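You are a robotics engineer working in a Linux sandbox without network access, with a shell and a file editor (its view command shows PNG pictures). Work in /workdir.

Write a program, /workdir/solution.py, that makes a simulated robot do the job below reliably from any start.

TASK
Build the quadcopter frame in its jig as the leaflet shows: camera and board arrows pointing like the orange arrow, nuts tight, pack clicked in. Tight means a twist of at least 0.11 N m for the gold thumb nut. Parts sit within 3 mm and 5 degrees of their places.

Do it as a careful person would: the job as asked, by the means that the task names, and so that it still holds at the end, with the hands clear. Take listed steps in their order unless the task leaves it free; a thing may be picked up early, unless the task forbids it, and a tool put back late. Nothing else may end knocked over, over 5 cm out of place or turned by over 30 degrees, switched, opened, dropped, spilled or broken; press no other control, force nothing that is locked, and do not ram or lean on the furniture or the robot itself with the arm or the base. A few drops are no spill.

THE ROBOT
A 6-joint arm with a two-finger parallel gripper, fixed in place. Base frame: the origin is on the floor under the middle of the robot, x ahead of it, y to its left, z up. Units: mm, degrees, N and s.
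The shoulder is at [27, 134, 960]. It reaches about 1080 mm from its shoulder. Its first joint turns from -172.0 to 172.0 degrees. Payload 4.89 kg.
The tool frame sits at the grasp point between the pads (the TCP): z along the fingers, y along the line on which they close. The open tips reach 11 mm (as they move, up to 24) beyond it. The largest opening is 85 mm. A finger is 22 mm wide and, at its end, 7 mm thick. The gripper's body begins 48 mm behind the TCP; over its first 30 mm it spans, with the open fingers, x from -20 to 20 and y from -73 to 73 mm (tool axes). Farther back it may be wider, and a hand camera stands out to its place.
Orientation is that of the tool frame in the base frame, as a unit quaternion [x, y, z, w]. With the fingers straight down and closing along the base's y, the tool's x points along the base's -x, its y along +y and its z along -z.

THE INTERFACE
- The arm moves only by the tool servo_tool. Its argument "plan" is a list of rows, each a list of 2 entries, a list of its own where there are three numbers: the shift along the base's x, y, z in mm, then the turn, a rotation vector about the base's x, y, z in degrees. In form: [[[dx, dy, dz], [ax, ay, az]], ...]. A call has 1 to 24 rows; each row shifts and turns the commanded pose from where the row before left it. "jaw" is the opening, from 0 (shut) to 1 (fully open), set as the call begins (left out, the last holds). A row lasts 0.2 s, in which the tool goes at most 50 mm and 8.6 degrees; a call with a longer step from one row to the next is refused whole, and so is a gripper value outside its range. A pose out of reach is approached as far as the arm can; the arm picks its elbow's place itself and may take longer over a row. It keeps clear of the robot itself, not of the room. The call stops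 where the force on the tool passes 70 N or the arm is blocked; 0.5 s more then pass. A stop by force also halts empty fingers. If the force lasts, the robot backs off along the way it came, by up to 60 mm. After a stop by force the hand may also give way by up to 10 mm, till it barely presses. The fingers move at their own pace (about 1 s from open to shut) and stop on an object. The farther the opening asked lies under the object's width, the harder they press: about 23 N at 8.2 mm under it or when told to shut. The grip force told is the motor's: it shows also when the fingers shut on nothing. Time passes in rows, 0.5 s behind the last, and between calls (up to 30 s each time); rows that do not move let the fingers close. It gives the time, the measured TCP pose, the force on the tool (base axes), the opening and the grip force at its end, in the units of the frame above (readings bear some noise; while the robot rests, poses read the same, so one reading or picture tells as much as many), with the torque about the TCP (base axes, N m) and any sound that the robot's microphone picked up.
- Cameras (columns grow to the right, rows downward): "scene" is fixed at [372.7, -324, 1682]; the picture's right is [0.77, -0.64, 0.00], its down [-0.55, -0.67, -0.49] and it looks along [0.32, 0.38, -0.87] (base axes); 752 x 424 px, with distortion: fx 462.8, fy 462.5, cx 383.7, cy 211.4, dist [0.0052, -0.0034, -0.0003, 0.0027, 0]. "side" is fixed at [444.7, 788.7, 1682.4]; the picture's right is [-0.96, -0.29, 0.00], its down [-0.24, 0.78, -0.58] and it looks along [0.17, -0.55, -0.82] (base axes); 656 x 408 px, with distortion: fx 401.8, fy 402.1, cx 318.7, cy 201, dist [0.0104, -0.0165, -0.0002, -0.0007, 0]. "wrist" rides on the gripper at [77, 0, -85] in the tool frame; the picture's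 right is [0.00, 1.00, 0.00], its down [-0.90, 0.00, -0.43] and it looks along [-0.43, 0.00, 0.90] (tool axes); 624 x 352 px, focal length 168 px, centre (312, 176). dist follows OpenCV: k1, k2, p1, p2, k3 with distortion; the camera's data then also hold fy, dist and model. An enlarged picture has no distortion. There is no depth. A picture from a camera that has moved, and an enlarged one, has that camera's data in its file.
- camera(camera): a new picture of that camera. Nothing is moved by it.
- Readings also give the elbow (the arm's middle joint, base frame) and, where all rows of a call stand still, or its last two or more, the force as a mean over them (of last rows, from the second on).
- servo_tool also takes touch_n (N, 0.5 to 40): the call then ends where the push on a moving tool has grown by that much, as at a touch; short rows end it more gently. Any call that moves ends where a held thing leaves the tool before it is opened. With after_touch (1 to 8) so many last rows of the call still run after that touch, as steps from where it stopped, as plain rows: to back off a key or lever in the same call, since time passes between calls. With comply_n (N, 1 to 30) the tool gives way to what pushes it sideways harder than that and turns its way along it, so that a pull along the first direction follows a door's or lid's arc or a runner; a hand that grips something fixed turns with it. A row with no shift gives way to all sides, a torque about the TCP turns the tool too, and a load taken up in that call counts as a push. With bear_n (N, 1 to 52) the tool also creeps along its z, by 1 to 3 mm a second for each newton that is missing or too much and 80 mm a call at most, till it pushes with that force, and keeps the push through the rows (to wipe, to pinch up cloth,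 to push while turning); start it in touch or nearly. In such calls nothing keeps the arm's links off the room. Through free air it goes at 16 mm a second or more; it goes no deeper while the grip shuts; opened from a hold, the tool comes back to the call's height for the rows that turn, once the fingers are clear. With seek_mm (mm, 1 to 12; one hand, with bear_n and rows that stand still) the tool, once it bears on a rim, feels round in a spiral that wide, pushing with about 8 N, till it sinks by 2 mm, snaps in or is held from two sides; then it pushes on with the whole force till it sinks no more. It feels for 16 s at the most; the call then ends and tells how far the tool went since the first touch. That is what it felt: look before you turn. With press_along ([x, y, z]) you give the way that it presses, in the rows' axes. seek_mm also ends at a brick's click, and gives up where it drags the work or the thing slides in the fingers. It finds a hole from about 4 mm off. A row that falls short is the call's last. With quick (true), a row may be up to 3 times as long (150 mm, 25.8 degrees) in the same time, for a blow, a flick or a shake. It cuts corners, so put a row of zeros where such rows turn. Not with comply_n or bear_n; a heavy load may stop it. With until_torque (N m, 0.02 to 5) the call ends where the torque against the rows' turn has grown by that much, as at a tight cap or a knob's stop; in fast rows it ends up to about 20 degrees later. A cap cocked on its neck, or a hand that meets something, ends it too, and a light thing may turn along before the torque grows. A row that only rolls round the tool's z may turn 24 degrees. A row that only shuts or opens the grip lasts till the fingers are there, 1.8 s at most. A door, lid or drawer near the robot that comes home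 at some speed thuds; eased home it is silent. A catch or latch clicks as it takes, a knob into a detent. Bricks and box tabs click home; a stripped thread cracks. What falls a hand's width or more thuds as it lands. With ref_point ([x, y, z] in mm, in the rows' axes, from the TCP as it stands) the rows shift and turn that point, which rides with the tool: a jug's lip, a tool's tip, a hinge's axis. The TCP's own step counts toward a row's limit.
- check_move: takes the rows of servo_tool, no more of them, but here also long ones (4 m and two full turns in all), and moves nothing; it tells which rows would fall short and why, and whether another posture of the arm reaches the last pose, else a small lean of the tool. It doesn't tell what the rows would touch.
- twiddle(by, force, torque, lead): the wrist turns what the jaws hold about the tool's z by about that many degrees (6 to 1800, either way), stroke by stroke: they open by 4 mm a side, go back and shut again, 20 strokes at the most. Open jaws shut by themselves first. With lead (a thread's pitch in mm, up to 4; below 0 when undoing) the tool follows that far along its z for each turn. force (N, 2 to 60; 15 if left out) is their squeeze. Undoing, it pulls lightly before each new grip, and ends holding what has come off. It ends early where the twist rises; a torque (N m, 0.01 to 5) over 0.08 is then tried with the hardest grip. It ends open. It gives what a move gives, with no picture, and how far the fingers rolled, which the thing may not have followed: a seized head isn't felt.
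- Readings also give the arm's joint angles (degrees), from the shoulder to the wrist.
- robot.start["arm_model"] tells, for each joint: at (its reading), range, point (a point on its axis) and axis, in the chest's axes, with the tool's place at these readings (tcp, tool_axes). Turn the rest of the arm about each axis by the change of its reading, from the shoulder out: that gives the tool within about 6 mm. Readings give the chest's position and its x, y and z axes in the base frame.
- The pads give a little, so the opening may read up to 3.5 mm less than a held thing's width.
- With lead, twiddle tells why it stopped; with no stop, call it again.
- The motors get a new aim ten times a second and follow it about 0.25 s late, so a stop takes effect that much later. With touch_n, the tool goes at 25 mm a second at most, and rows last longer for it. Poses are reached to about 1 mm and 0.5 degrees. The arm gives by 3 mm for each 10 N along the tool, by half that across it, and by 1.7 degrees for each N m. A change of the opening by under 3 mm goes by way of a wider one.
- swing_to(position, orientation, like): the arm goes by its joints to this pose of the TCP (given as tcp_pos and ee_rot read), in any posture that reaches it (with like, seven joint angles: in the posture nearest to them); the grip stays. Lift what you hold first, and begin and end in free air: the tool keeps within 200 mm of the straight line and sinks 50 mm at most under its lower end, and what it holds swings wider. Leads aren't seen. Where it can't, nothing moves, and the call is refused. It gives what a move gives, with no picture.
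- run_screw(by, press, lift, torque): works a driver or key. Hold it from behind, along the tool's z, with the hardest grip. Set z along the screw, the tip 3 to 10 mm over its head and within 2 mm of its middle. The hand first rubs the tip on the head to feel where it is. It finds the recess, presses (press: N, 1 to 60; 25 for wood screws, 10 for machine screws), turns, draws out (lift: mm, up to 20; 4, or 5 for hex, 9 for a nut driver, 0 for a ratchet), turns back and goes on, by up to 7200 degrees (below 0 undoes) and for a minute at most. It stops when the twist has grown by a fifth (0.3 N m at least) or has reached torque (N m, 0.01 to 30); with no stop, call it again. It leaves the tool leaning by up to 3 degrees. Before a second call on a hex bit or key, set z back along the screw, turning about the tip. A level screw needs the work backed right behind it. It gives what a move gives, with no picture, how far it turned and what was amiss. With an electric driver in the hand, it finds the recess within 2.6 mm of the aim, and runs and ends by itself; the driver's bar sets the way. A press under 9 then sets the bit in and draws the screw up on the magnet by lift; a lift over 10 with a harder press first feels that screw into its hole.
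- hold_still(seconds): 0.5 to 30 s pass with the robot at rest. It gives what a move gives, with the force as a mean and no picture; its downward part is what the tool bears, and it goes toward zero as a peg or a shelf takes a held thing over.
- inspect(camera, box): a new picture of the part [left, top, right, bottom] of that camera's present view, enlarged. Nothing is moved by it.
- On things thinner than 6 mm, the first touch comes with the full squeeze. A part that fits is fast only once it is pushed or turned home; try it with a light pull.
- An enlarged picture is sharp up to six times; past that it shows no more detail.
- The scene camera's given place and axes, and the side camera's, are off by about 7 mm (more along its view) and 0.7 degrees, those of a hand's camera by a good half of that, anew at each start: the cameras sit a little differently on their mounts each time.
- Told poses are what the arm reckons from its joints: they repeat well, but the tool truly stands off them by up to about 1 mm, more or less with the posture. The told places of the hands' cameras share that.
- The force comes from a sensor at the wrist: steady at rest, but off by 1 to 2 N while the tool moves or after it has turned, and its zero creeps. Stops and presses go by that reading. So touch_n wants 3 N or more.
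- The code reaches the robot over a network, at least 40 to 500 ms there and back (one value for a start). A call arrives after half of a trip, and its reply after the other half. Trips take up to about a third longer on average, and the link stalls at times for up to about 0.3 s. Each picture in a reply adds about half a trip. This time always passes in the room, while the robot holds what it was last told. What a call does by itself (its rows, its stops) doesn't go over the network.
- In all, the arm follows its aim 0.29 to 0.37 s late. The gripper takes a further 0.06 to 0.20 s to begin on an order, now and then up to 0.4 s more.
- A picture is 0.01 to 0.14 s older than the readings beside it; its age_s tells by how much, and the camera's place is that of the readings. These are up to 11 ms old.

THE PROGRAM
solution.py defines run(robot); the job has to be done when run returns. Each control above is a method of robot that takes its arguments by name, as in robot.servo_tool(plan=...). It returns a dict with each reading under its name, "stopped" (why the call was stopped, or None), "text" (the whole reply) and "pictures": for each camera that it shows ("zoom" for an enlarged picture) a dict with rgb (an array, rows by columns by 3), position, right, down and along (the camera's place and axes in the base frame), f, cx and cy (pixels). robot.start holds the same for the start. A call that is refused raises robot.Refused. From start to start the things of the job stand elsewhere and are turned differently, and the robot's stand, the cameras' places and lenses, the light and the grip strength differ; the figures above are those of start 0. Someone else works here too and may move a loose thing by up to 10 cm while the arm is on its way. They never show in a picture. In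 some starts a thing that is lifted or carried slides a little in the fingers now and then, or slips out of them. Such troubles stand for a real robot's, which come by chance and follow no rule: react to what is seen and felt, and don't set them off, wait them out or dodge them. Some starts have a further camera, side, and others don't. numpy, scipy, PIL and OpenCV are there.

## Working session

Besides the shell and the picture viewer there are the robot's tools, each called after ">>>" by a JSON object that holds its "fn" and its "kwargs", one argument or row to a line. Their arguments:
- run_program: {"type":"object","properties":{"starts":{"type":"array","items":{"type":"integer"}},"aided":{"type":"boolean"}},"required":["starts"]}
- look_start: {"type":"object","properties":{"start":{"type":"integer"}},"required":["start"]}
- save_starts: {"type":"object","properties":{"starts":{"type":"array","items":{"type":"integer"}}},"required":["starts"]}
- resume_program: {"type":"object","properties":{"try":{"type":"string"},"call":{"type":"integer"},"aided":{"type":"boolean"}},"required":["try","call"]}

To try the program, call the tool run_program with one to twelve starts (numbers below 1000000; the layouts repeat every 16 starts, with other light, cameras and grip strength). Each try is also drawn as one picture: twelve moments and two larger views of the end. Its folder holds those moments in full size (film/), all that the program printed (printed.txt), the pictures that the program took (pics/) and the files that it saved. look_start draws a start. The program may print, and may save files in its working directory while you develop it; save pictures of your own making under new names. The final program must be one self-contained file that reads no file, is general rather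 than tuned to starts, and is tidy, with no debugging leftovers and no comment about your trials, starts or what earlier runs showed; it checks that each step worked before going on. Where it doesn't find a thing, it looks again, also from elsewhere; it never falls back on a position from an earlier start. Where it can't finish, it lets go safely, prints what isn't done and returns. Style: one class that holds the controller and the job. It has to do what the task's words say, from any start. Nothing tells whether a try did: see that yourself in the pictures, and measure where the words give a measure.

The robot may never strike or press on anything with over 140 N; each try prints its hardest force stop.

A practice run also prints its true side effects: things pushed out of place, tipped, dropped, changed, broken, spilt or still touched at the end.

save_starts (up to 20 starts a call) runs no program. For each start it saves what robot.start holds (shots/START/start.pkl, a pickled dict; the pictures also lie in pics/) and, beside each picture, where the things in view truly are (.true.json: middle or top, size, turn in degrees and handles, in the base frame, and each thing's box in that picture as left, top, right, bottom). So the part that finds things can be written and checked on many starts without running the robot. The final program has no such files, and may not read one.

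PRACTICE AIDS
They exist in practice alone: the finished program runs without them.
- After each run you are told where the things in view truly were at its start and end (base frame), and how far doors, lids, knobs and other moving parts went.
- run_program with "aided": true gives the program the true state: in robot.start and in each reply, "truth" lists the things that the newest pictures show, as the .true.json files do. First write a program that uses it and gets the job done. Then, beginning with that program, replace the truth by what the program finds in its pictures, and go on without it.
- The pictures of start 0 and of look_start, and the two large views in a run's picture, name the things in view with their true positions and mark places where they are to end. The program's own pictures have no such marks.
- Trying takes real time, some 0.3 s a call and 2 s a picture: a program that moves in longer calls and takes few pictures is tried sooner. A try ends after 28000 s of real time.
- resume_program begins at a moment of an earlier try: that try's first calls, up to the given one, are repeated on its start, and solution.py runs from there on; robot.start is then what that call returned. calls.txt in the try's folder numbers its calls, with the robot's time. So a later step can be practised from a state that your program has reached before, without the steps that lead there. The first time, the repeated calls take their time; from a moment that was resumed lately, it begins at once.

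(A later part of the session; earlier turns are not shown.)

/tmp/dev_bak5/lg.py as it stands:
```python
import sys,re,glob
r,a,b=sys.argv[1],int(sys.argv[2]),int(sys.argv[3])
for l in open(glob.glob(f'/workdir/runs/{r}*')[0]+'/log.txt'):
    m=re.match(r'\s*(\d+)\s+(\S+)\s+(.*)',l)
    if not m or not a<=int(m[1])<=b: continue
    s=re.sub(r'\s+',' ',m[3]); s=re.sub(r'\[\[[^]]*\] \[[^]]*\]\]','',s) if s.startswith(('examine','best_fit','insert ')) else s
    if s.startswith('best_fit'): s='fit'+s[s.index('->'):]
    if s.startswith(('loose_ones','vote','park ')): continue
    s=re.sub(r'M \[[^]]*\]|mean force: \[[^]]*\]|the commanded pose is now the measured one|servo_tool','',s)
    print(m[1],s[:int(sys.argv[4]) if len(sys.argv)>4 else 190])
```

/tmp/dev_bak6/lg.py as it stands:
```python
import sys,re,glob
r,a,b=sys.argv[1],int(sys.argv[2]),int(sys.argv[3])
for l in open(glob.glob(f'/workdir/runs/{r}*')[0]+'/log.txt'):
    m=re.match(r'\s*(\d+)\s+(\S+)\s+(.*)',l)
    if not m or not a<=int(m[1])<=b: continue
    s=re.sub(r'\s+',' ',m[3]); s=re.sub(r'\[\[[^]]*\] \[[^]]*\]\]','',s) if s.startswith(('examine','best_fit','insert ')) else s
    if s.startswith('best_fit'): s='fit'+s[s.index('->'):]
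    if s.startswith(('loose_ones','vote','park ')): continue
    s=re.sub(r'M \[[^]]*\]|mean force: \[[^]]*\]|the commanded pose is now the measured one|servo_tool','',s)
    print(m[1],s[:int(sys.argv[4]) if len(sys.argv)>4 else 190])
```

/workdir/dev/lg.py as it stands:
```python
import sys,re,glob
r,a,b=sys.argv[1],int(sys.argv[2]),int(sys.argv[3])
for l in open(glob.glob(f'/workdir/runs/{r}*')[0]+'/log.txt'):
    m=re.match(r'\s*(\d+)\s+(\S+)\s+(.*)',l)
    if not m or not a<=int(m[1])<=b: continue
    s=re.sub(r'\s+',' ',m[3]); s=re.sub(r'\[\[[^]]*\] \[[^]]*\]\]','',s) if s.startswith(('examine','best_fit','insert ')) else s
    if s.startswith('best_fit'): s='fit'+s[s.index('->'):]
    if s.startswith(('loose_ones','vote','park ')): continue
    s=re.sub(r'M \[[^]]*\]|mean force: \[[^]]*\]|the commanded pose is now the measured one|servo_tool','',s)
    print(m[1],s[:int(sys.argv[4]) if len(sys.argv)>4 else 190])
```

View /tmp/a.png

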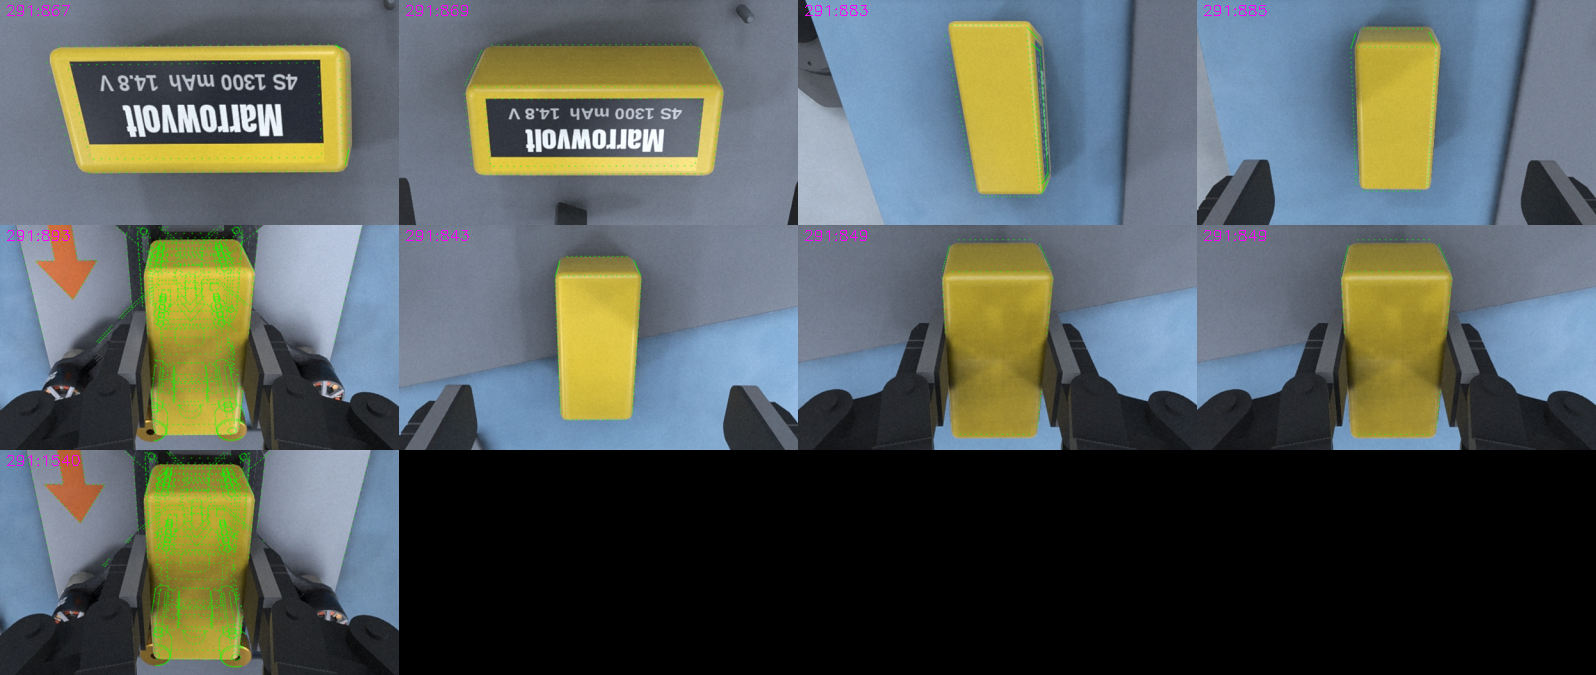

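```bash
cd /workdir/dev; cat s2_shape.py
```

```text
# ---------------------------------------------------------------- shapes
# A piece is (edges, solids, skin). An edge row holds a point, its tangent, the normals of the two
# faces that meet there, its rounding radius, the length it stands for, and for the flank of a
# rod the side it is on. A solid is a convex set of planes; the skin is a cloud of surface points.

FACES = 10


def edge(a, b, n1, n2, radius=0., side=0., weight=1., step=2.):
    a, b = np.asarray(a, float), np.asarray(b, float)
    length = np.linalg.norm(b - a)
    n = max(1, int(length / step + .437))
    at = a + (np.arange(n)[:, None] + .5) / n * (b - a)
    rest = np.r_[unit(b - a), n1, n2, radius, weight * length / n, side]
    return np.c_[at, np.tile(rest, (n, 1))]


def hull(points):
    """Planes (normal, offset) of the convex hull of some points, padded to FACES rows."""
    planes = ConvexHull(points).equations
    planes = planes[np.unique(planes.round(3) + 0., axis=0, return_index=True)[1]]
    return planes[np.arange(FACES) % len(planes)]


def ring(radius, x=0., y=0., n=16):
    a = np.arange(n) * 2 * np.pi / n
    return np.c_[x + radius * np.cos(a), y + radius * np.sin(a)]


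def mirrored(half):
    """Closed outline from its half with y >= 0, given from +x to -x."""
    return list(half) + [(x, -y) for x, y in half[::-1] if y]


def quartered(quarter):
    """Closed outline from its first quadrant, given from +x to +y."""
    return mirrored(list(quarter) + [(-x, y) for x, y in quarter[::-1]])


def at_height(outline, z):
    return np.c_[np.asarray(outline, float), np.full(len(outline), float(z))]


def mark(outline, z, facing=Z, weight=1., step=2.):
    """A printed outline, or the rim of a hole, on a level face."""
    p = at_height(outline, z)
    rows = [edge(a, b, facing, facing, weight=weight, step=step) for a, b in zip(p, np.roll(p, -1, 0))]
    return np.vstack(rows), [], np.zeros((0, 3))


def slab(outline, z0, z1, cores=None, weight=1., step=2., foot=1.):
    """An upright prism; cores are convex outlines that fill it, where it isn't convex itself."""
    low, high = at_height(outline, z0), at_height(outline, z1)
    rows, skin = [], []
    for a, b, c, d in zip(low, np.roll(low, -1, 0), high, np.roll(high, -1, 0)):
        out = unit(np.cross(b - a, Z))
        rows += [edge(a, b, -Z, out, weight=weight * foot, step=step), edge(c, d, Z, out, weight=weight, step=step)]
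        skin += [np.linspace(p, q, int(np.linalg.norm(b - a) / 3) + 2) for p, q in ((a, b), (c, d))]
    corner = low[:, :2].min(0)
    grid = np.mgrid[corner[0] + 2:low[:, 0].max():5, corner[1] + 2:low[:, 1].max():5].reshape(2, -1).T
    contour = low[:, :2].astype(np.float32)
    grid = grid[[cv2.pointPolygonTest(contour, tuple(map(float, g)), False) > 0 for g in grid]]
    solids = [hull(np.r_[at_height(c, z0), at_height(c, z1)]) for c in cores or [outline]]
    return np.vstack(rows), solids, np.vstack(skin + [at_height(grid, z1)])


def block(xs, ys, zs, radius=0., weight=1., step=2., foot=1.):
    """A box with rounded edges."""
    low, high = np.sort([xs, ys, zs], axis=1).T.astype(float)
    axes, rows = np.eye(3), []
    for k, s, t in itertools.product(range(3), (-1, 1), (-1, 1)):
        i, j = (k + 1) % 3, (k + 2) % 3
        a = low + radius
        a[i] = high[i] - radius if s > 0 else a[i]
        a[j] = high[j] - radius if t > 0 else a[j]
        b = a.copy()
        b[k] = high[k] - radius
        under = (s * axes[i] + t * axes[j])[2] < 0
        rows.append(edge(a, b, s * axes[i], t * axes[j], radius, 0, weight * (foot if under else 1), step))
    lines = [np.linspace(a, b, int((b - a) / 3.5) + 2) for a, b in zip(low, high)]
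    grid = np.stack(np.meshgrid(*lines), -1).reshape(-1, 3)
    skin = grid[((grid == low) | (grid == high)).any(1)]
    return np.vstack(rows), [hull(lattice(*zip(low + .3 * radius, high - .3 * radius)))], skin


def rod(radius, z0, z1, x=0., y=0., ends=(1., 1.), weight=1., step=2.):
    """An upright cylinder; ends weighs its lower and upper rim."""
    rows = [edge((x, y, z0), (x, y, z1), 0 * Z, 0 * Z, radius, side, weight, step) for side in (-1, 1)]
    n = max(12, int(6.3 * radius / step))
    out = at_height(ring(1, n=n), 0)
    for z, facing, share in ((z0, -Z, ends[0]), (z1, Z, ends[1])):
        rest = np.tile([0, weight * share * 6.3 * radius / n, 0], (n, 1))
        rows.append(np.c_[radius * out + (x, y, z), np.cross(Z, out), np.tile(facing, (n, 1)), out, rest])
    core = ring(radius, x, y, 8)
    skin = [at_height(ring(radius, x, y, max(4, int(2 * radius))), z) for z in np.linspace(z0, z1, int((z1 - z0) / 3) + 2)]
    skin += [at_height(ring(r, x, y, 8), z1) for r in np.arange(radius - 4, 0, -4)]
    return np.vstack(rows), [hull(np.r_[at_height(core, z0), at_height(core, z1)])], np.vstack(skin)


def moved_solids(T, solids):
    normals = solids[..., :3] @ T[:3, :3].T
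    return np.concatenate([normals, solids[..., 3:] - (normals @ T[:3, 3])[..., None]], -1)


def moved(T, piece):
    rows, solids, skin = piece
    rows = np.c_[carry(T, rows[:, :3]), (rows[:, 3:12].reshape(-1, 3) @ T[:3, :3].T).reshape(-1, 9), rows[:, 12:]]
    return rows, [moved_solids(T, s) for s in solids], carry(T, skin)


def way(tint="dark", spots=(), leans=((0, 0, 0),), lifts=(0,)):
    """How a thing may lie: the spots that then show its tint, its turns at rest, its heights over the table."""
    return SimpleNamespace(tint=tint, spots=np.reshape(spots, (-1, 3)), leans=leans, lifts=lifts)


def settling(skin):
    """In a body's own frame: the directions that can point up at rest, many others, and the rest that each topples to."""
    shell = ConvexHull(skin)

    def height(ups):
        return (ups @ (skin.mean(0) - skin[shell.vertices]).T).max(-1)

    def lowest_nearby(ups):
        return np.where(ups @ ups.T > .975, height(ups), np.inf).argmin(1)

    rocked = unit(at_height(ring(.12, n=72), 1))
    rests = np.array([up for up in -shell.equations[:, :3] if height(rocked @ swing(Z, up).T).min() > height(up)])
    rests = rests[np.unique(lowest_nearby(rests))]
    k = np.arange(1500) + .5
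    z = 1 - k / 750
    ups = np.r_[rests, np.c_[np.sqrt(1 - z * z)[:, None] * np.c_[np.cos(2.4 * k), np.sin(2.4 * k)], z]]
    lower = lowest_nearby(ups)
    for _ in range(5):
        lower = lower[lower]
    return rests, ups, rests[(ups[lower] @ rests.T).argmax(1)]


def shape(pieces, *ways, period=360, slack=(9, 9, 9, 12, 12, 12), sinks=()):
    """A thing's model. It looks the same after a turn by period degrees; sinks are the rims of its countersinks."""
    rows = np.vstack([p[0] for p in pieces])
    skin = np.vstack([p[2] for p in pieces])
    middle = (skin.min(0) + skin.max(0)) / 2
    rests, ups, ends = settling(skin)
    form = SimpleNamespace(edges=rows[rows[:, 13] > 0], solids=np.array([s for p in pieces for s in p[1]]), skin=skin,
                           middle=middle, reach=np.linalg.norm(skin - middle, axis=1).max(),
                           rests=rests, ups=ups, ends=ends,
                           ways=list(ways) or [way()], period=period, slack=slack, underside=None)
    form.toppled = way(form.ways[-1].tint, form.ways[-1].spots, [turn_of(swing(up, Z)) for up in form.rests], (0, 6))
    if sinks:
        rims = np.vstack([mark(rim, 0, -Z)[0] for rim in sinks])
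        form.underside = SimpleNamespace(edges=rims, solids=form.solids, middle=middle)
    return form


def lattice(*axes):
    return np.array(list(itertools.product(*axes)), float)


def corners(x, y):
    return [(x, y), (-x, y), (-x, -y), (x, -y)]


def oblong(x0, x1, y0, y1):
    return [(x1, y1), (x0, y1), (x0, y0), (x1, y0)]


def arrow(tail, neck, tip, shaft, head, y=0.):
    return [(a, y + b) for a, b in mirrored([(tip, 0), (neck, head), (neck, shaft), (tail, shaft)])]


POSTS, STUDS = corners(70, 21), corners(15.25, 15.25)
FIXED = (20, 20, 1, .1, .1, 6)
PLATE = way("dark", lattice((-72, -30, 0, 30, 72), (-12, 12), (3,)),
            lattice((-28, -14, 0, 14, 28), (-19, -12, -6, 0, 6, 12, 19), (0,)), (0, 6, 17))
FLAT = [(0, 0, 0), (-15, 0, 0), (15, 0, 0), (0, -15, 0), (0, 15, 0)]
TUBES = lattice((-3, 3), (-24, -14, 14, 24), (12, 26))


def frame_plate(window):
    outline = quartered([(82, 24), (78, 28), (58, 28), (50, 24), (40, 24), (32, 28)])
    cores = [corners(82, 24), corners(32, 28), oblong(58, 78, -28, 28), oblong(-78, -58, -28, 28)]
    opening = np.array(quartered([(8, 5), (6.8, 7.8), (4, 9)]))
    return [slab(outline, 0, 3, cores, step=3)] + [mark(opening + (x, 0), 3, weight=1.5) for x in (-window, window)]


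def bottom_plate():
    return shape(frame_plate(46)
                 + [rod(1.85, 3, 45, x, y, (0, 0), .7) for x, y in POSTS]
                 + [rod(1.3, 3, 35, x, y, (0, 0), .5) for x, y in STUDS]
                 + [rod(1.5, 3, 7, x, y, (0, 0), .3) for x, y in corners(24, 24)], PLATE, period=180)


def clip_plate():
    return shape(frame_plate(56)
                 + [mark(ring(2.55, x, y, 12), 3, weight=2.5) for x, y in POSTS]
                 + [mark(corners(31, 15), 3.1, weight=.7, step=3)]
                 + [block((s * 22, s * 34), (t * 17.5, t * 20.3), (3, 11), .8, .4, 3) for s, t in corners(1, 1)]
                 + [block((s * 36.4, s * 39.4), (-12, 12), (3, 14), .8, .4, 3) for s in (-1, 1)], PLATE, period=180)


def motor_arm():
    """Its origin is where the frame's middle comes to lie, its x runs out to the motor."""
    pad = [tuple(p) for p in ring(16, 110)[:6]]
    bar, neck = [(81.6, 5.95), (44, 7.93), (16.7, 6.95), (9.7, 0)], [(98, 10.3)]
    cores = [mirrored(bar), mirrored(neck + bar[:1]), ring(16, 110, 0, 8)]
    return shape([slab(mirrored(pad + neck + bar), 0, 5, cores),
                  mark(ring(1.8, 21.57, 0, 12), 5, weight=3), mark(ring(1.8, 34, 0, 12), 5, weight=3),
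                  block((67.7, 79.4), (-3.5, 3.5), (5, 6.8), 0, .6, foot=0),
                  rod(14.3, 5, 22.5, 110, 0, (.3, 1.5)), rod(5.5, 22.5, 24.5, 110, 0, (0, .5), .5),
                  rod(2.45, 25, 39, 110, 0, (0, 1), .7)],
                 way("copper", np.tile(at_height(ring(10, 110, n=8), 22), (2, 1)),
                     lattice((-24, 0, 24), (-12, -6, 0, 6, 12), (0,)), (0, 6, 15)),
                 way("dark", np.r_[lattice(range(16, 100, 10), (0,), (3,)), lattice((101, 110, 119), (-8, 0, 8), (10, 18))],
                     [turn_of(turn((0, a, 0)) @ turn((b, 0, 0))) for a in (-12, -6, 0) for b in (-93, 93)], (0, 6)))


def clamp_plate():
    pieces = [slab(quartered([(32, 19), (29.66, 24.66), (24, 27)]), 0, 3, [quartered([(32, 19), (24, 27)])])]
    for z, facing in ((0, -Z), (3, Z)):
        pieces += [mark(ring(1.9, x, y, 12), z, facing, 2.5) for x, y in STUDS] + [mark(ring(8, n=24), z, facing)]
    return shape(pieces, way("red", lattice((-24, -10, 10, 24), (-20, -8, 8, 20), (3,)), FLAT, (0, 6, 17)), period=180)


def board(tint, *chips):
    pieces = [slab(quartered([(20, 16), (18.83, 18.83), (16, 20)]), 3.2, 4.8, [quartered([(20, 16), (16, 20)])]),
              mark(arrow(-2.8, 5.9, 16.1, 2.6, 7.1), 4.8, weight=2.5, step=1.5)]
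    for x, y in STUDS:
        pieces += [rod(3.8, 0, 7.6, x, y, (.3, .6), .8), mark(ring(1.77, x, y, 12), 8, weight=1.5)]
    return shape(pieces + [block(xs, ys, (4.8, 6.1), 0, .5, foot=.5) for xs, ys in chips],
                 way(tint, lattice((-8, -4, 8, 14), (-8.5, 8.5), (4.8,)), FLAT, (0, 6, 15)))


def mount_frame():
    pieces = []
    for s in (-1, 1):
        pieces += [rod(5.1, .5, 32.9, 0, s * 21, (.6, 2), step=1.5),
                   block((-5, 5), (s * 9.8, s * 17.3), (3.6, 29.1), 1.7, .6),
                   mark(ring(2.37, 0, s * 21, 12), 33, weight=3), mark(ring(2.37, 0, s * 21, 12), 0, -Z, 3)]
    return pieces


def camera_mount():
    lens = pose((0, 0, 16.6), (0, 90, 0))
    return shape(mount_frame() + [block((-9, 9), (-9.75, 9.75), (7, 25.5), 1.2),
                                  moved(lens, rod(5.4, 9, 16, ends=(0, 0))),
                                  moved(lens, rod(6.9, 16, 21.7, ends=(.5, .5)))],
                 way("orange", TUBES, FLAT + [(0, a, 0) for a in (-90, -35, 45, 70)], (0, 6)))


def aerial_mount():
    whip = pose((0, 0, 10.5), (0, -60, 0))
    return shape(mount_frame() + [block((-5, 5), (-9.7, 9.7), (4.2, 21.4), 1.2, .7),
                                  moved(whip, rod(2.05, 5, 52, ends=(0, 0))),
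                                  moved(whip, rod(7.8, 54.8, 63.5, ends=(.5, .5))),
                                  moved(whip, rod(5.3, 52, 66, ends=(.3, .3), weight=.3))],
                 way("blue", TUBES, lattice((-12, 0, 12), (-45, -33, -20, 0), (0,)), (0, 6)))


def thumb_nut():
    faces = [mark(ring(radius, n=n), z, facing, weight) for z, facing in ((11, Z), (0, -Z))
             for radius, n, weight in ((2.25, 12, 2), (7.5, 36, 1))]
    return shape([rod(8, .55, 10.45, step=1.2)] + faces,
                 way("yellow", np.tile(at_height(ring(5, n=6), 8), (4, 1)), lattice((0, 30, 90), (0,), (0,)), (0, 6, 15)),
                 sinks=[ring(3.05, n=24)])


def pack():
    label = oblong(-30, 30, 4, 26)
    return shape([block((-36, 36), (-17, 17), (0, 30), 2.5)]
                 + [moved(pose(rot=(90, 0, 0)), mark(label, s * 17.1, s * Z, .7)) for s in (-1, 1)],
                 way("yellow", lattice(range(-30, 31, 12), (-10, 0, 10), (29,)), FLAT, (0, 6)), period=180)


ORANGE_ARROW = lattice(range(-20, 20, 4), (-77, -71), (0,))


def jig():
    """Its origin lies on the middle of its plate, its x runs along the orange arrow."""
    pieces = [block((-107.8, 107.8), (-99.8, 99.8), (-6, 0), 1.8, .4, 5, 0),
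              mark(arrow(-27, 0, 27, 6.8, 18.9, -74), 0, weight=1.5, step=3)]
    pieces += [mark(ring(4.05, x, y, 12), .3, weight=1.5) for x, y in corners(100, 92)]
    pieces += [rod(11.95, 0, 12.4, x, y, (.3, 1.5), step=3) for x, y in corners(77.78, 77.78)]
    pieces += [block((s * 62, s * 78), (t * 28.7, t * 35), (0, 14.8), 1.2, .7, 3, .3) for s, t in corners(1, 1)]
    for s in (-1, 1):
        pieces += [block((s * 50, s * 81.8), (-18, 18), (0, 9.7), 1.2, .7, 3, .3),
                   block((s * 82.8, s * 89.9), (-18, 18), (0, 14.8), 1.2, .7, 3, .3)]
    return shape(pieces, slack=(20, 20, 10, .1, .1, 6))


def tray(x, y, rests, covered=()):
    """A flat tray with rests on it, bare or covered by parts, each given by its middle, half sizes and height."""
    return shape([slab(corners(x, y), -6, 0, step=6, foot=0)]
                 + [slab(oblong(a - da, a + da, b - db, b + db), 0, h, weight=weight, step=3, foot=0)
                    for group, weight in ((rests, 1), (covered, 0)) for a, b, da, db, h in group], slack=FIXED)


def leaflet():
    sheet = pose((0, 0, 3), (60, 0, 0))
    return shape([moved(sheet, slab(oblong(-210, 210, 1.5, 297), -2, 0, step=8, foot=0)),
                  slab(oblong(-210, 210, 0, 160), 0, 3, step=40, weight=0)], slack=FIXED)


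def all_shapes():
    return {"jig": jig(), "leaflet": leaflet(),
            "arm tray": tray(129, 99, [(x, y, dx, dy, 10) for x in (-96, -32, 32, 96)
                                       for y, dx, dy in ((40, 12, 9), (-30, 11, 4))]),
            "plate tray": tray(204, 41.3, [(x, 0, 5, 20, 12) for x in (-150.5, -55.5, 55.5, 150.5)]),
            "board tray": tray(139, 111.5, [(x, y, 1.5, 1.5, 9) for x in (-110, 15) for y in (4, -38)]
                               + [(-13, -15, 2, 6, 20)],
                               [(-86.5, 69.5, 12.5, 12.5, 12), (6.5, 69.5, 10.5, 10.5, 12), (89.5, 69.5, 10.5, 10.5, 12),
                                (89.5, -10.5, 10.5, 10.5, 12)]),
            "bottom": bottom_plate(), "arm": motor_arm(), "clamp": clamp_plate(),
            "blue": board("navy", ((-15.5, -8.5), (-6, 6))),
            "green": board("green", ((-16, -6), (-5, 5)), ((-2, 2), (10, 14))),
            "purple": board("purple", ((-15.5, -6.5), (-8, 8)), ((-2.5, 6.5), (-14, -10))),
            "camera": camera_mount(), "aerial": aerial_mount(), "clip": clip_plate(), "nut": thumb_nut(), "pack": pack()}
```

```bash
cd /workdir/dev; cat s3_see.py s4_find.py
```

```text
# ---------------------------------------------------------------- fitting shapes to pictures

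STEPS_PER_SLOPE = 20000


def make_view(rgb, camera, f, cx, cy, blockers=None):
    """A picture with the pose of its camera and the solids that stand before it."""
    return SimpleNamespace(rgb=rgb, camera=camera, f=f, c=np.array([cx, cy], float), slopes={}, tints={},
                           size=np.array(rgb.shape[1::-1]), blockers=blockers, fresh=np.ones(rgb.shape[:2], np.float32))


def project(view, points):
    p = (points - view.camera[:3, 3]) @ view.camera[:3, :3]
    return view.c + view.f * p[..., :2] / np.maximum(p[..., 2:], 1.)


def rays(view, pixels):
    p = (np.asarray(pixels, float) - view.c) / view.f
    return unit(np.concatenate([p, np.ones(p.shape[:-1] + (1,))], -1) @ view.camera[:3, :3].T)


def on_level(view, pixels, z):
    """Where the rays through some pixels meet the height z."""
    d = rays(view, pixels)
    return view.camera[:3, 3] + d * (z - view.camera[2, 3]) / np.minimum(d[..., 2:], -1e-3)


def slopes(view, level):
    """Colour gradients of a picture, on a scale that evens out light and dark; level 2 halves it, and so on."""
    if level not in view.slopes:
        image = np.log(view.rgb.astype(np.float32) + 30)
        if level > 1:
            image = cv2.resize(image, None, fx=1 / level, fy=1 / level, interpolation=cv2.INTER_AREA)
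        image = cv2.GaussianBlur(image, (0, 0), .8 if level == 1 else .6)
        view.slopes[level] = [cv2.Sobel(image, cv2.CV_32F, k, 1 - k, scale=STEPS_PER_SLOPE / 8).astype(np.int16) for k in (1, 0)]
    return view.slopes[level]


def hidden(points, eye, solids, skin=.25):
    """Which points have one of the solids, less its outermost skin, between them and the eye."""
    result = np.zeros(len(points), bool)
    if solids is None or not len(solids) or not len(points):
        return result
    planes = solids.reshape(-1, 4).astype(np.float32)
    at_eye = (planes[:, :3] @ eye + planes[:, 3] + skin).astype(np.float32)[:, None]
    at_point = planes[:, :3] @ points.T.astype(np.float32) + planes[:, 3:] + np.float32(skin)
    cross = at_point / (at_point - at_eye + np.float32(1e-9))
    size = (len(solids), FACES, len(points))
    enter = np.where(at_point > 0, np.where(at_eye > 0, np.float32(2), cross), np.float32(0)).reshape(size).max(1)
    leave = np.where((at_point <= 0) & (at_eye > 0), cross, np.float32(1)).reshape(size).min(1)
    return (enter < leave).any(0)


def contour(rows, eye):
    """The point of each edge that shows as a line from the eye, and how much that line counts."""
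    at, tangent, n1, n2, radius, weight, side = (rows[:, :3], rows[:, 3:6], rows[:, 6:9], rows[:, 9:12],
                                                 rows[:, 12], rows[:, 13], rows[:, 14])
    sight = unit(eye - at)
    front1, front2 = (n1 * sight).sum(1) > .02, (n2 * sight).sum(1) > .02
    across = np.cross(tangent, sight)
    foreshortened = np.linalg.norm(across, axis=1)
    across = unit(across)
    outward = np.where(side != 0, side, np.sign((across * (n1 + n2)).sum(1)))
    crease = front1 & front2
    offset = np.where(crease[:, None], unit(n1 + n2), across * outward[:, None])
    weight = weight * foreshortened * (front1 | front2 | (side != 0)) * np.where(crease & (radius > .3), .3, 1)
    return at + radius[:, None] * offset, weight


def outline_in(view, form, T, others=None, every=1):
    """The edge points of a shape at pose T that a view can show: rows, points, pixels, normals, weights."""
    rows = np.arange(0, len(form.edges), every)
    eye = view.camera[:3, 3]
    own_eye = carry(inv(T), eye)
    own, weight = contour(form.edges[rows], own_eye)
    points = carry(T, own)
    pixels = project(view, points)
    keep = (weight > 0) & (pixels > 3).all(1) & (pixels < view.size - 3).all(1)
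    keep[keep] = ~hidden(own[keep], own_eye, form.solids)
    for solids in (view.blockers, others):
        keep[keep] = ~hidden(points[keep], eye, solids, -.3 if solids is view.blockers else .4)
    rows, points, pixels = rows[keep], points[keep], pixels[keep]
    along = unit(project(view, points + .1 * form.edges[rows, 3:6] @ T[:3, :3].T) - pixels)
    return rows, points, pixels, np.c_[-along[:, 1], along[:, 0]], weight[keep] * every


def edge_evidence(view, pixels, normals, level, reach):
    """Up to four image edges that cross each normal: their offsets in pixels and their strengths, 0 to 1."""
    steps = np.arange(-reach - 1, reach + 2, dtype=np.float32)
    where = (pixels[:, None] / level - .5 + steps[:, None] * normals[:, None]).astype(np.float32)
    gx, gy = (cv2.remap(g, where, None, cv2.INTER_LINEAR) / np.float32(STEPS_PER_SLOPE) for g in slopes(view, level))
    nx, ny = (normals[:, k, None, None].astype(np.float32) for k in (0, 1))
    across, along = ((gx * nx + gy * ny) ** 2).sum(2), ((gy * nx - gx * ny) ** 2).sum(2)
    size = np.sqrt(across)
    before, here, after = size[:, :-2], size[:, 1:-1], size[:, 2:]
    strength = (across / (across + 4 * along + .028 ** 2))[:, 1:-1] * ((here >= before) & (here > after))
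    strength *= cv2.remap(view.fresh, (where[:, 1:-1] + .5) * level - .5, None, cv2.INTER_NEAREST)
    offset = steps[1:-1] + np.clip(.5 * (after - before) / (2 * here - before - after + 1e-9), -.5, .5)
    best = np.argsort(-strength * (1 + .1 * np.minimum(here, 1)), axis=1)[:, :4]
    return np.take_along_axis(offset, best, 1) * level, np.take_along_axis(strength, best, 1)


def pull(view, points, normals):
    """How far each point's image goes along its normal, in pixels, per mm that the point moves."""
    R = view.camera[:3, :3]
    p = (points - view.camera[:3, 3]) @ R
    return np.c_[normals, -(normals * p[:, :2]).sum(1) / p[:, 2]] @ R.T * (view.f / p[:, 2:])


def measure(view, form, T, span, others=None, every=1):
    """Edge candidates within span mm of a shape's outline, in mm, and how a move of the shape shifts that outline."""
    centre = carry(T, form.middle)
    depth = (centre - view.camera[:3, 3]) @ view.camera[:3, 2]
    if depth < 20:
        return None
    rows, points, pixels, normals, weight = outline_in(view, form, T, others, every)
    if len(rows) < 6:
        return None
    scale = view.f / depth
    level = 1 if span * scale < 11 else 2 if span * scale < 24 else 4
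    offset, strength = edge_evidence(view, pixels, normals, level, max(3, int(span * scale / level)))
    g = pull(view, points, normals) / scale
    return SimpleNamespace(offset=offset / scale, strength=strength, weight=weight, grain=np.full(len(rows), level / scale),
                           J=np.c_[g, np.radians(np.cross(points - centre, g))], rows=rows, points=points)


def joined(items):
    return SimpleNamespace(**{k: np.concatenate([getattr(m, k) for m in items]) for k in vars(items[0])})


def matches(m, shift, blur):
    """For each outline point, once shifted: the offset of its likeliest image edge and that edge's merit."""
    merit = m.strength * np.exp(-.5 * (m.offset - shift[:, None]) ** 2 / (blur ** 2 + (.8 * m.grain[:, None]) ** 2))
    pick = np.arange(len(shift)), merit.argmax(1)
    return m.offset[pick], merit[pick]


def settle(m, J, blurs, stiffness, rest):
    """Robust least squares for the step that lays the outline on image edges, with a spring towards rest."""
    step = np.zeros(J.shape[1])
    for blur in blurs:
        offset, merit = matches(m, J @ step, blur)
        w = m.weight * merit / (blur ** 2 + (.8 * m.grain) ** 2) / 20
        H = J.T @ (J * w[:, None]) + stiffness
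        step = np.linalg.solve(H, J.T @ (w * offset) + stiffness @ rest)
    return step, H


def fit(form, T, views, span=4., slack=(10, 10, 10, 15, 15, 15), others=None, finest=.6, axes=np.eye(3)):
    """Refine the pose of a shape. slack tells how well it is known along and about the axes (mm, degrees)."""
    first, both = T, np.kron(np.eye(2), axes)
    stiffness = both @ np.diag(1 / np.square(slack, dtype=float)) @ both.T
    while True:
        last = span <= finest
        found = [measure(v, form, T, max(span, .6), others, 2 if span > 2 else 1) for v in views]
        found = [m for m in found if m]
        if not found:
            return SimpleNamespace(T=T, score=0., seen=0., doubt=99.)
        m, centre = joined(found), carry(T, form.middle)
        rest = np.r_[carry(first, form.middle) - centre, turn_of(first @ inv(T))]
        step, H = settle(m, m.J, span * np.array([.5, .5, .4, .33, .27, .22]) * (.5 if last else 1), stiffness, rest)
        T = nudged(T, step, centre)
        if last:
            merit = matches(m, m.J @ step, .15)[1]
            lengthwise = abs(form.edges[m.rows, 3]) > .8
            shares = [(merit[k] @ m.weight[k] + .3) / (m.weight[k].sum() + 1) for k in (lengthwise, ~lengthwise)]
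            return SimpleNamespace(T=T, score=float(np.sqrt(np.prod(shares))), seen=float(m.weight.sum()),
                                   doubt=float(np.sqrt(np.trace(np.linalg.inv(H)[:3, :3]))))
        span *= .6


def sunk(form, T, views):
    """How strongly some views speak for (above 0) or against the countersinks being on the underside at pose T."""
    facing = [v for v in views if unit(v.camera[:3, 3] - T[:3, 3]) @ T[:3, 2] < -.3]
    found = [m for m in (measure(v, form.underside, T, 1) for v in facing) if m]
    return sum((matches(m, 0 * m.weight, .1)[1] - .28) @ m.weight for m in found)

# ---------------------------------------------------------------- finding things anywhere
# Pictures are swept through a grid of cells over the table. Each cell gathers how well the views
# show an edge of each direction, and each colour, there; a shape is then slid over that grid.

CELL, BINS, LAYERS = 3., 8, 24

# Hue and its tolerance in degrees, and the least saturation.
COLOURS = {"red": (4, 14, .45), "orange": (22, 11, .45), "yellow": (45, 12, .3), "green": (150, 40, .25),
           "blue": (218, 16, .55), "navy": (226, 20, .3), "purple": (272, 22, .3)}
TINTS = list(COLOURS) + ["dark", "copper"]


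def tints(rgb):
    """How much each pixel is of each tint, 0 to 1."""
    hue, saturation, value = cv2.split(cv2.cvtColor(rgb.astype(np.float32) + 1, cv2.COLOR_RGB2HSV))
    maps = [np.clip(1.5 - abs(wrap(hue - h)) / dh, 0, 1) * np.clip((saturation - s) / .1 + .5, 0, 1)
            for h, dh, s in COLOURS.values()]
    glare = np.clip(1.5 - abs(hue - 57) / 7, 0, 1) * np.clip((saturation - .12) / .1, 0, 1) * (value > 215)
    maps[TINTS.index("yellow")] = np.maximum(maps[TINTS.index("yellow")], glare)
    dark = np.clip((.8 - value / np.percentile(value[::4, ::4], 60)) / .2, 0, 1) * np.clip((.55 - saturation) / .1, 0, 1)
    copper = np.clip(1.5 - abs(wrap(hue - 20)) / 18, 0, 1) * np.clip((saturation - .25) / .15, 0, 1)
    return maps + [cv2.dilate(m.astype(np.float32), np.ones((n, n))) for m, n in ((dark, 3), (copper, 5))]


def edge_maps(rgb, fresh):
    """How clearly an edge of each direction runs near each pixel, less what mere texture would give."""
    image = cv2.GaussianBlur(np.log(rgb.astype(np.float32) + 30), (0, 0), .7)
    gx, gy = (cv2.Sobel(image, cv2.CV_32F, k, 1 - k, scale=1 / 8) for k in (1, 0))
    xx, xy, yy = (cv2.GaussianBlur((a * b).sum(2), (0, 0), .7) for a, b in ((gx, gx), (gx, gy), (gy, gy)))
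    power = xx + yy + .025 ** 2
    near = cv2.getStructuringElement(cv2.MORPH_ELLIPSE, (5, 5))
    maps = [cv2.dilate(np.maximum(((xx - yy) * math.cos(a) + 2 * xy * math.sin(a)) / power, 0) ** 3 * fresh, near)
            for a in np.arange(BINS) * 2 * math.pi / BINS]
    texture = .5 * sum(maps) / BINS
    return [np.maximum(m - texture, 0) for m in maps]


def sweep(views, low, high, floor):
    """The grid of evidence between two corners: layers of height, channels, rows, columns."""
    low, high = np.asarray(low[:2], float), np.asarray(high[:2], float)
    size = tuple(int(n) for n in (high - low) / CELL + 1)
    total = np.zeros((LAYERS, size[1], size[0], BINS + len(TINTS) + 1), np.uint16)
    for view in views:
        eye = view.camera[:3, 3]
        ground = on_level(view, np.array(corners(.5, .5)) * view.size + view.size / 2, floor)[:, :2]
        a, b = np.maximum(ground.min(0), low - 60), np.minimum(ground.max(0), high + 60)
        if (b - a < 20).any():
            continue
        xs, ys = np.meshgrid(np.arange(a[0], b[0]), np.arange(a[1], b[1]))
        pixels = project(view, np.dstack([xs, ys, 0 * xs + floor])).astype(np.float32)
        blur = max(.3, .4 * view.f / (eye[2] - floor))
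        flat = cv2.remap(cv2.GaussianBlur(view.rgb, (0, 0), blur), pixels - .5, None, cv2.INTER_LINEAR,
                         borderMode=cv2.BORDER_REFLECT)
        inside = ((pixels > 3) & (pixels < view.size - 3)).all(2).astype(np.float32)
        fresh = cv2.remap(view.fresh, pixels - .5, None, cv2.INTER_NEAREST)
        maps = edge_maps(flat, fresh) + [m * fresh for m in tints(flat)] + [1]
        stack = np.dstack([cv2.convertScaleAbs(cv2.blur(m * inside, (3, 3)), alpha=255) for m in maps])
        for layer in range(LAYERS):
            k = (eye[2] - floor) / (eye[2] - floor - layer * CELL)
            to_flat = np.c_[np.eye(2) * k * CELL, eye[:2] + k * (low - eye[:2]) - a]
            total[layer] += cv2.warpAffine(stack, to_flat, size, flags=cv2.INTER_NEAREST | cv2.WARP_INVERSE_MAP)
    cells = np.empty((LAYERS, total.shape[3] - 1, size[1], size[0]), np.uint8)
    for layer, sums in zip(cells, total):
        layer[:] = (sums[..., :-1] / (sums[..., -1:] / np.float32(255) + .1)).transpose(2, 0, 1)
    return SimpleNamespace(cells=cells, corner=np.r_[low, floor])


def stencil(form, R, count=56):
    """Some edge points of a shape that is turned by R and seen from above, and their tangents."""
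    T = pose(-R @ form.middle, R)
    T[2, 3] = -(form.skin @ R[2]).min()
    above = make_view(np.zeros((2000, 2000, 0)), pose((0, -300 * (form.reach > 250), 1500), (180, 0, 0)), 1500, 1000, 1000)
    rows, points, _, _, weight = outline_in(above, form, T)
    weight = weight * (points[:, 2] < (LAYERS - 1) * CELL)
    pick = np.searchsorted(weight.cumsum(), (np.arange(count) + .5) / count * weight.sum())
    return T, points[pick], form.edges[rows[pick], 3:6] @ R.T


def slide(grid, form, how, count):
    """The likeliest poses of a shape in a grid, among the ways in which it may lie."""
    layers, _, height, width = grid.cells.shape
    margin = int(form.reach / CELL + 2) * (width + 1)
    flat = np.zeros((layers, BINS + 1, height * width + 2 * margin), np.uint16)
    for k, channel in enumerate([*range(BINS), BINS + TINTS.index(how.tint)]):
        flat[:, k, margin:-margin] = grid.cells[:, channel].reshape(layers, -1)
    best, which, poses = np.zeros(height * width, np.uint16), np.zeros(height * width, np.int32), []
    for lean in how.leans:
        T, points, tangents = stencil(form, turn(lean))
        points = np.r_[points, carry(T, how.spots)]
        for yaw in np.linspace(0, form.period, int(form.period * form.reach / 320) + 4, endpoint=False):
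            R = turn(yaw * Z)
            t = tangents @ R.T
            bins = np.round((np.arctan2(t[:, 1], t[:, 0]) / math.pi + .5) * BINS).astype(int) % BINS
            channel = list(bins) + [BINS] * len(how.spots)
            for lift in how.lifts:
                cell = np.round((points @ R.T + lift * Z) / CELL).astype(int)
                score = np.zeros_like(best)
                for c, z, at in zip(channel, cell[:, 2].clip(0, layers - 1), margin + cell[:, 1] * width + cell[:, 0]):
                    score += flat[z, c, at:at + len(score)]
                np.putmask(which, score > best, len(poses))
                np.maximum(best, score, out=best)
                poses.append(pose(lift * Z, R) @ T)
    best, found = best.reshape(height, width).astype(float), []
    for _ in range(count):
        y, x = np.unravel_index(best.argmax(), best.shape)
        found.append(shifted(poses[which[y * width + x]], grid.corner + (x * CELL, y * CELL, 0)))
        for r, share in ((2, 0), (int(form.reach * .6 / CELL) + 2, .93)):
            best[max(y - r, 0):y + r + 1, max(x - r, 0):x + r + 1] *= share
    return found


def tumbled(grid, form, count):
    """Poses, turned any way, in which a coloured shape fills the patches of a grid that show its tint most."""
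    how, found = form.ways[0], []
    tint = grid.cells[:, BINS + TINTS.index(how.tint)].astype(np.float32) ** 2
    patches, tint = gaussian_filter(tint, 3), gaussian_filter(tint, .7)
    turns = Rotation.random(1500, 0).as_matrix()
    anchor, skin = how.spots.mean(0), form.skin[::len(form.skin) // 60]
    points = ((skin - anchor) @ turns.transpose(0, 2, 1)).transpose(2, 0, 1)[::-1] / CELL
    shifts = lattice(*[(-4, -2, 0, 2, 4)] * 3)
    for _ in range(2):
        peak = np.array(np.unravel_index(patches.argmax(), patches.shape))
        patches[:, max(peak[1] - 12, 0):peak[1] + 13, max(peak[2] - 12, 0):peak[2] + 13] = 0
        scores = np.array([map_coordinates(tint, points + (peak + s)[:, None, None], order=0).mean(1) for s in shifts])
        for k in np.argsort(-scores.max(0))[:count]:
            place = grid.corner + CELL * (peak + shifts[scores[:, k].argmax()])[::-1]
            found.append(pose(place - turns[k] @ anchor, turns[k]))
    return found


def samples(views, tint, points, pixels=None):
    """How much some points, or else some pixels, are of a tint in each of the views that hold them."""
    found = []
    for view in views:
        if tint not in view.tints:
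            view.tints.update(zip(TINTS, ((255 * m).astype(np.uint8) for m in tints(view.rgb))))
        where = project(view, points) if pixels is None else pixels
        x, y = where[((where > 0) & (where < view.size)).all(1)].astype(int).T
        found += list(view.tints[tint][y, x] / 255)
    return found


def tinted(form, how, T, views):
    """How well a shape at pose T stands out by its tint, 0 to 1: its spots show it and its surroundings don't."""
    inner, outer = samples(views, how.tint, carry(T, how.spots)), []
    for view in views:
        skin = project(view, carry(T, form.skin))
        rim = cv2.convexHull(skin.astype(np.float32))[:, 0]
        scale = view.f / np.linalg.norm(carry(T, form.middle) - view.camera[:3, 3])
        outer += samples([view], how.tint, None, np.vstack([rim + unit(rim - skin.mean(0)) * out * scale for out in (6, 14)]))
    if not inner or not outer:
        return 1.
    return min(1, np.mean(inner) / .5) * min(1, 1.25 - 1.25 * np.mean(outer) * (how.tint not in ("navy", "dark")))


def claim(views, form, T, whole=False):
    """Mark the outline of a known thing in some views, or the whole of it, so that it counts less for others."""
    for view in views:
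        if whole:
            cv2.fillConvexPoly(view.fresh, cv2.convexHull(project(view, carry(T, form.skin)).astype(np.int32)), .2)
            continue
        _, _, pixels, normals, _ = outline_in(view, form, T)
        along = normals[:, ::-1] * (4, -4)
        cv2.polylines(view.fresh, np.stack([pixels - along, pixels + along], 1).astype(np.int32), False, .2, 4)


def in_sight(view, form, T):
    """The share of a shape at pose T that lies within a view."""
    pixels = project(view, carry(T, form.skin[::7]))
    return ((pixels > 0) & (pixels < view.size)).all(1).mean()


def nearest_views(views, form, T, count=4):
    """The views that hold most of a shape."""
    def worth(view):
        return in_sight(view, form, T) * view.f / np.linalg.norm(carry(T, form.middle) - view.camera[:3, 3])
    return [v for v in sorted(views, key=worth, reverse=True)[:count] if worth(v) > 0]


def search(grid, form, views, tries, others=None, toppled=False):
    """Fits of a shape at its likeliest places in a grid, the best first, each with its merit."""
    fits, starts = [], [(how, T) for how in form.ways + [form.toppled][:int(toppled)] for T in slide(grid, form, how, tries)]
    if toppled and form.ways[0].tint in COLOURS:
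        starts += [(form.ways[0], T) for T in tumbled(grid, form, 16)]
    for how, T in starts:
        near = nearest_views(views, form, T)
        found = fit(form, T, near, 6, form.slack, others, 1.5)
        if found.score > .25:
            found = max(found, fit(form, found.T, near, 4, form.slack, others, 1.5), key=lambda f: f.score)
        found.merit = found.score * tinted(form, how, found.T, near) * min(1, found.seen / form.reach / 4)
        fits.append(found)
    return sorted(fits, key=lambda f: -f.merit)
```

```bash
cd /workdir/dev; python lg.py 029_start292 180 330 190 | grep -v -E "see_held|line up" | head -90
```

```text
184 pick <arm [747.1 351.4 763.4] yaw -87 tilt 14> <plan w15.6 at[37. 0. 27.] pitch0 d2.4 gap7 c0.6> -> True
187 FORCED arm 9 14 [48. 48. 91.]
187 insert  33 -> False
188 put_aside -> None
192 fit-> <fit 0.66 m0.66 seen487 >
196 fit-> <fit 0.63 m0.63 seen869 >
196 examine <arm [892.6 51.3 762.6] yaw -45 tilt 0>  -> True <arm [864.6 104.4 766.8] yaw -15 tilt 93>
208 recognised <arm [841.5 -32.9 736.9] yaw 2 tilt 125>?
212 fit-> <fit 0.15 m0.00 seen636 >
212 examine <arm [841.5 -32.9 736.9] yaw 2 tilt 125>  -> False <arm [841.5 -32.9 736.9] yaw 2 tilt 125>
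212 recognised <arm [719.3 105.5 738.8] yaw -84 tilt 125>?
216 fit-> <fit 0.23 m0.00 seen481 >
216 examine <arm [719.3 105.5 738.8] yaw -84 tilt 125>  -> False <arm [719.3 105.5 738.8] yaw -84 tilt 125>
216 recognised
246 recognised <arm [834.8 443.9 765.4] yaw -178 tilt 0>?
250 fit-> <fit 0.68 m0.68 seen1091 >
250 examine <arm [834.8 443.9 765.4] yaw -178 tilt 0>  -> True <arm [834.9 443.9 765.4] yaw -178 tilt 0>
254 fit-> <fit 0.67 m0.67 seen931 >
254 examine <arm [864.6 104.4 766.8] yaw -15 tilt 93>  -> True <arm [864.5 104.5 767.3] yaw -15 tilt 93>
254 plan_parking <arm [864.5 104.5 767.3] yaw -15 tilt 93> -> <plan w5 at[ 49. -24. 2.] pitch105 d5.0 gap4 c4.3>
260 pick <arm [864.5 104.5 767.3] yaw -15 tilt 93> <plan w5 at[ 49. -24. 2.] pitch105 d5.0 gap4 c4.3> -> True
264 set_down [[ 597.04 -115.28 762.07] [-41.8 17.8 -28.4]] -> None
269 fit-> <fit 0.63 m0.63 seen1125 >
269 examine <arm [ 698.5 -332.6 759. ] yaw 120 tilt 0>  -> True <arm [ 698.4 -332.4 758.8] yaw 120 tilt 0>
275 pick <arm [ 698.4 -332.4 758.8] yaw 120 tilt 0> <plan w15.6 at[37. 0. 27.] pitch0 d2.2 gap7 c0.8> -> True
283 inserted 0.72
283 insert  33 -> True
287 in place <fit 0.62 m0.00 seen384 [[844.54 99.67 759.48] [ 0.2 -0. -45.3]]> [[-0.27 -0.16 0.71] [ 0.1 -0.1 -0.1]]
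287 fit_part arm [[0. 0. 3.] [ 0. 0. 45.]] 33 -> None
287 CHECKPOINT 287 done 2 cpu 153
291 fit-> <fit 0.73 m0.73 seen1171 >
291 examine <arm [907.3 603.4 759.1] yaw 171 tilt 1>  -> True <arm [907.2 603.2 759.2] yaw 171 tilt 0>
291 plan_parking <arm [907.2 603.2 759.2] yaw 171 tilt 0> -> <plan w28.6 at[116. 10. 36.] pitch30.0 d6.0 gap7 c2.5>
297 pick <arm [907.2 603.2 759.2] yaw 171 tilt 0> <plan w28.6 at[116. 10. 36.] pitch30.0 d6.0 gap7 c2.5> -> True
302 set_down [[734.79 375.28 740.11] [ 0.1 0.1 -90. ]] -> None
306 fit-> <fit 0.64 m0.64 seen1125 >
306 examine <arm [734.8 307.4 759. ] yaw -90 tilt 0>  -> True <arm [734.4 306.8 759.3] yaw -90 tilt 0>
306 plan_parking <arm [734.4 306.8 759.3] yaw -90 tilt 0> -> <plan w28.6 at[110. 0. 39.] pitch0.0 d6.0 gap7 c1.0>
312 pick <arm [734.4 306.8 759.3] yaw -90 tilt 0> <plan w28.6 at[110. 0. 39.] pitch0.0 d6.0 gap7 c1.0> -> True
316 set_down [[734.79 375.28 740.11] [ 0.1 0.1 -90. ]] -> None
320 fit-> <fit 0.65 m0.65 seen1126 >
320 examine <arm [734.8 307.4 759. ] yaw -90 tilt 0>  -> True <arm [734.9 306.7 759.1] yaw -90 tilt 0>
320 plan_parking <arm [734.9 306.7 759.1] yaw -90 tilt 0> -> <plan w28.6 at[110. 0. 39.] pitch0.0 d6.0 gap7 c1.0>
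326 pick <arm [734.9 306.7 759.1] yaw -90 tilt 0> <plan w28.6 at[110. 0. 39.] pitch0.0 d6.0 gap7 c1.0> -> True
328 *  {'touch_n': 3.5} z772.00 F [ 0. -0.4 0.3]  w 30.00 | stopped in row 7: TOUCH
330 set_down [[734.79 375.28 740.11] [ 0.1 0.1 -90. ]] -> None
```

```bash
cd /workdir/dev; python lg.py 029_start293 395 500 190 | grep -v -E "see_held" | head -70
```

```text
400 pick <arm [663.6 576.5 751.7] yaw 51 tilt 93> <plan w28.6 at[110. -19. 29.] pitch52.5 d2.6 gap7 c4.9> -> True
405 set_down [[588.9 623.91 741.81] [-11.4 5.2 -59.8]] -> None
409 fit-> <fit 0.66 m0.66 seen1123 >
409 examine <arm [626.2 567.5 761.7] yaw -60 tilt 12>  -> True <arm [627.4 566.3 759.8] yaw -59 tilt 1>
415 pick <arm [627.4 566.3 759.8] yaw -59 tilt 1> <plan w15.6 at[37. 0. 27.] pitch0 d2.2 gap7 c1.0> -> True
418 line up [[-1.62 -1.08 -0.59] [ 0.2 -0.6 0.1]]
420 line up [[-0.84 -0.09 1.52] [1.1 0.5 0.2]]
422 line up [[-0.19 -0.28 0.67] [-0.3 -0. 0.3]]
423 *  {'touch_n': 5.0} z809.80 F [0.4 0.3 1. ]  w 16.00 | stopped in row 7: TOUCH
423 inserted 27.24
424 *  {'bear_n': 8, 'press_along': [0, 0, -1], 'seek_mm': 2} z783.80 F [ 0.1 -0.5 0.7]  w 16.00 |  / the tool went since the first touch: [-1.1, -3.3, -25.9] / stopped in row 8: it sank and bea
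424 sought 3.49
424 insert  33 -> True
428 in place <fit 0.23 m0.00 seen455 [[795.74 151.5 761.17] [ -1.6 0.2 135.7]]> [[-0.2 0.18 2.26] [-0.2 1.3 0.6]]
432 fit-> <fit 0.54 m0.54 seen1122 >
432 examine <arm [747.6 199.6 778.5] yaw 135 tilt 0>  -> True <arm [744.6 198.1 778.6] yaw 135 tilt 0>
436 fit-> <fit 0.54 m0.54 seen1121 >
436 examine <arm [744.6 198.1 778.6] yaw 135 tilt 0>  -> True <arm [744.5 198.1 778.4] yaw 135 tilt 0>
442 pick <arm [744.5 198.1 778.4] yaw 135 tilt 0> <plan w15.6 at[37. 0. 27.] pitch0 d2.2 gap7 c0.7> -> True
444 line up [[ 0.05 0.44 -0.88] [ 0.3 -0.3 0.5]]
446 line up [[-1.18 -0.18 1.95] [1.9 0.4 1.4]]
448 line up [[-0.37 -0.2 0.8 ] [0. 0.4 0.1]]
449 *  {'touch_n': 5.0} z809.20 F [-0.3 1.1 1.3]  w 16.00 | stopped in row 8: TOUCH
449 inserted 27.04
450 *  {'bear_n': 8, 'press_along': [0, 0, -1], 'seek_mm': 2} z783.90 F [ 0.1 -0.2 1. ]  w 16.00 |  / the tool went since the first touch: [-1.6, -3.1, -25.1] / stopped in row 8: it sank and bea
450 sought 4.33
450 insert  33 -> True
454 in place <fit 0.36 m0.00 seen470 [[794.62 151.38 758.52] [ 1. 0.1 135.5]]> [[ 0.5 1.05 -0.4 ] [ 0.5 -0.6 0.3]]
458 fit-> <fit 0.55 m0.55 seen1120 >
458 examine <arm [747.6 199.6 778.5] yaw 135 tilt 0>  -> True <arm [745.1 198.3 778.6] yaw 133 tilt 1>
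462 fit-> <fit 0.56 m0.56 seen1118 >
462 examine <arm [745.1 198.3 778.6] yaw 133 tilt 1>  -> True <arm [745. 198.3 778.6] yaw 134 tilt 0>
468 pick <arm [745. 198.3 778.6] yaw 134 tilt 0> <plan w15.6 at[37. 0. 27.] pitch0 d2.2 gap7 c0.7> -> True
470 line up [[-1.74 -0.45 2.73] [2.4 1. 1.9]]
472 line up [[ 0.11 -0.48 -0.08] [-0.3 0.4 0.1]]
473 *  {'touch_n': 5.0} z808.90 F [-1. -0.2 0.3]  w 16.00 | stopped in row 7: TOUCH
473 inserted 27.47
474 *  {'bear_n': 8, 'press_along': [0, 0, -1], 'seek_mm': 2} z784.00 F [-0.3 0.1 1.5]  w 16.00 |  / the tool went since the first touch: [-1.0, -3.6, -24.8] / stopped in row 8: it sank and bear
474 sought 5.13
474 insert  33 -> True
478 in place <fit 0.36 m0.00 seen470 [[794.73 151.12 759.4 ] [ 0.3 0.4 135.5]]> [[0.24 1.16 0.49] [ 0.5 -0. 0.4]]
482 fit-> <fit 0.54 m0.54 seen1119 >
482 examine <arm [747.6 199.6 778.5] yaw 135 tilt 0>  -> True <arm [745. 198.3 778.7] yaw 134 tilt 0>
486 fit-> <fit 0.55 m0.55 seen1120 >
486 examine <arm [745. 198.3 778.7] yaw 134 tilt 0>  -> True <arm [744.9 198.5 778.8] yaw 134 tilt 0>
492 pick <arm [744.9 198.5 778.8] yaw 134 tilt 0> <plan w15.6 at[37. 0. 27.] pitch0 d2.2 gap7 c0.7> -> True
494 line up [[-1.38 -0.42 1.93] [2.7 0.6 2. ]]
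496 line up [[-0.07 0.16 -0.04] [-0.4 0. 0.3]]
498 line up [[ 0.39 -0.44 0.24] [ 0.1 0.3 -0.2]]
499 *  {'touch_n': 5.0} z809.30 F [0.4 0.6 1.5]  w 16.00 | stopped in row 7: TOUCH
499 inserted 27.72
500 *  {'bear_n': 8, 'press_along': [0, 0, -1], 'seek_mm': 2} z784.10 F [0.8 0.3 2.3]  w 16.00 |  / the tool went since the first touch: [-0.7, -3.6, -25.1] / stopped in row 8: it sank and bears
500 sought 4.80
500 insert  33 -> True
```

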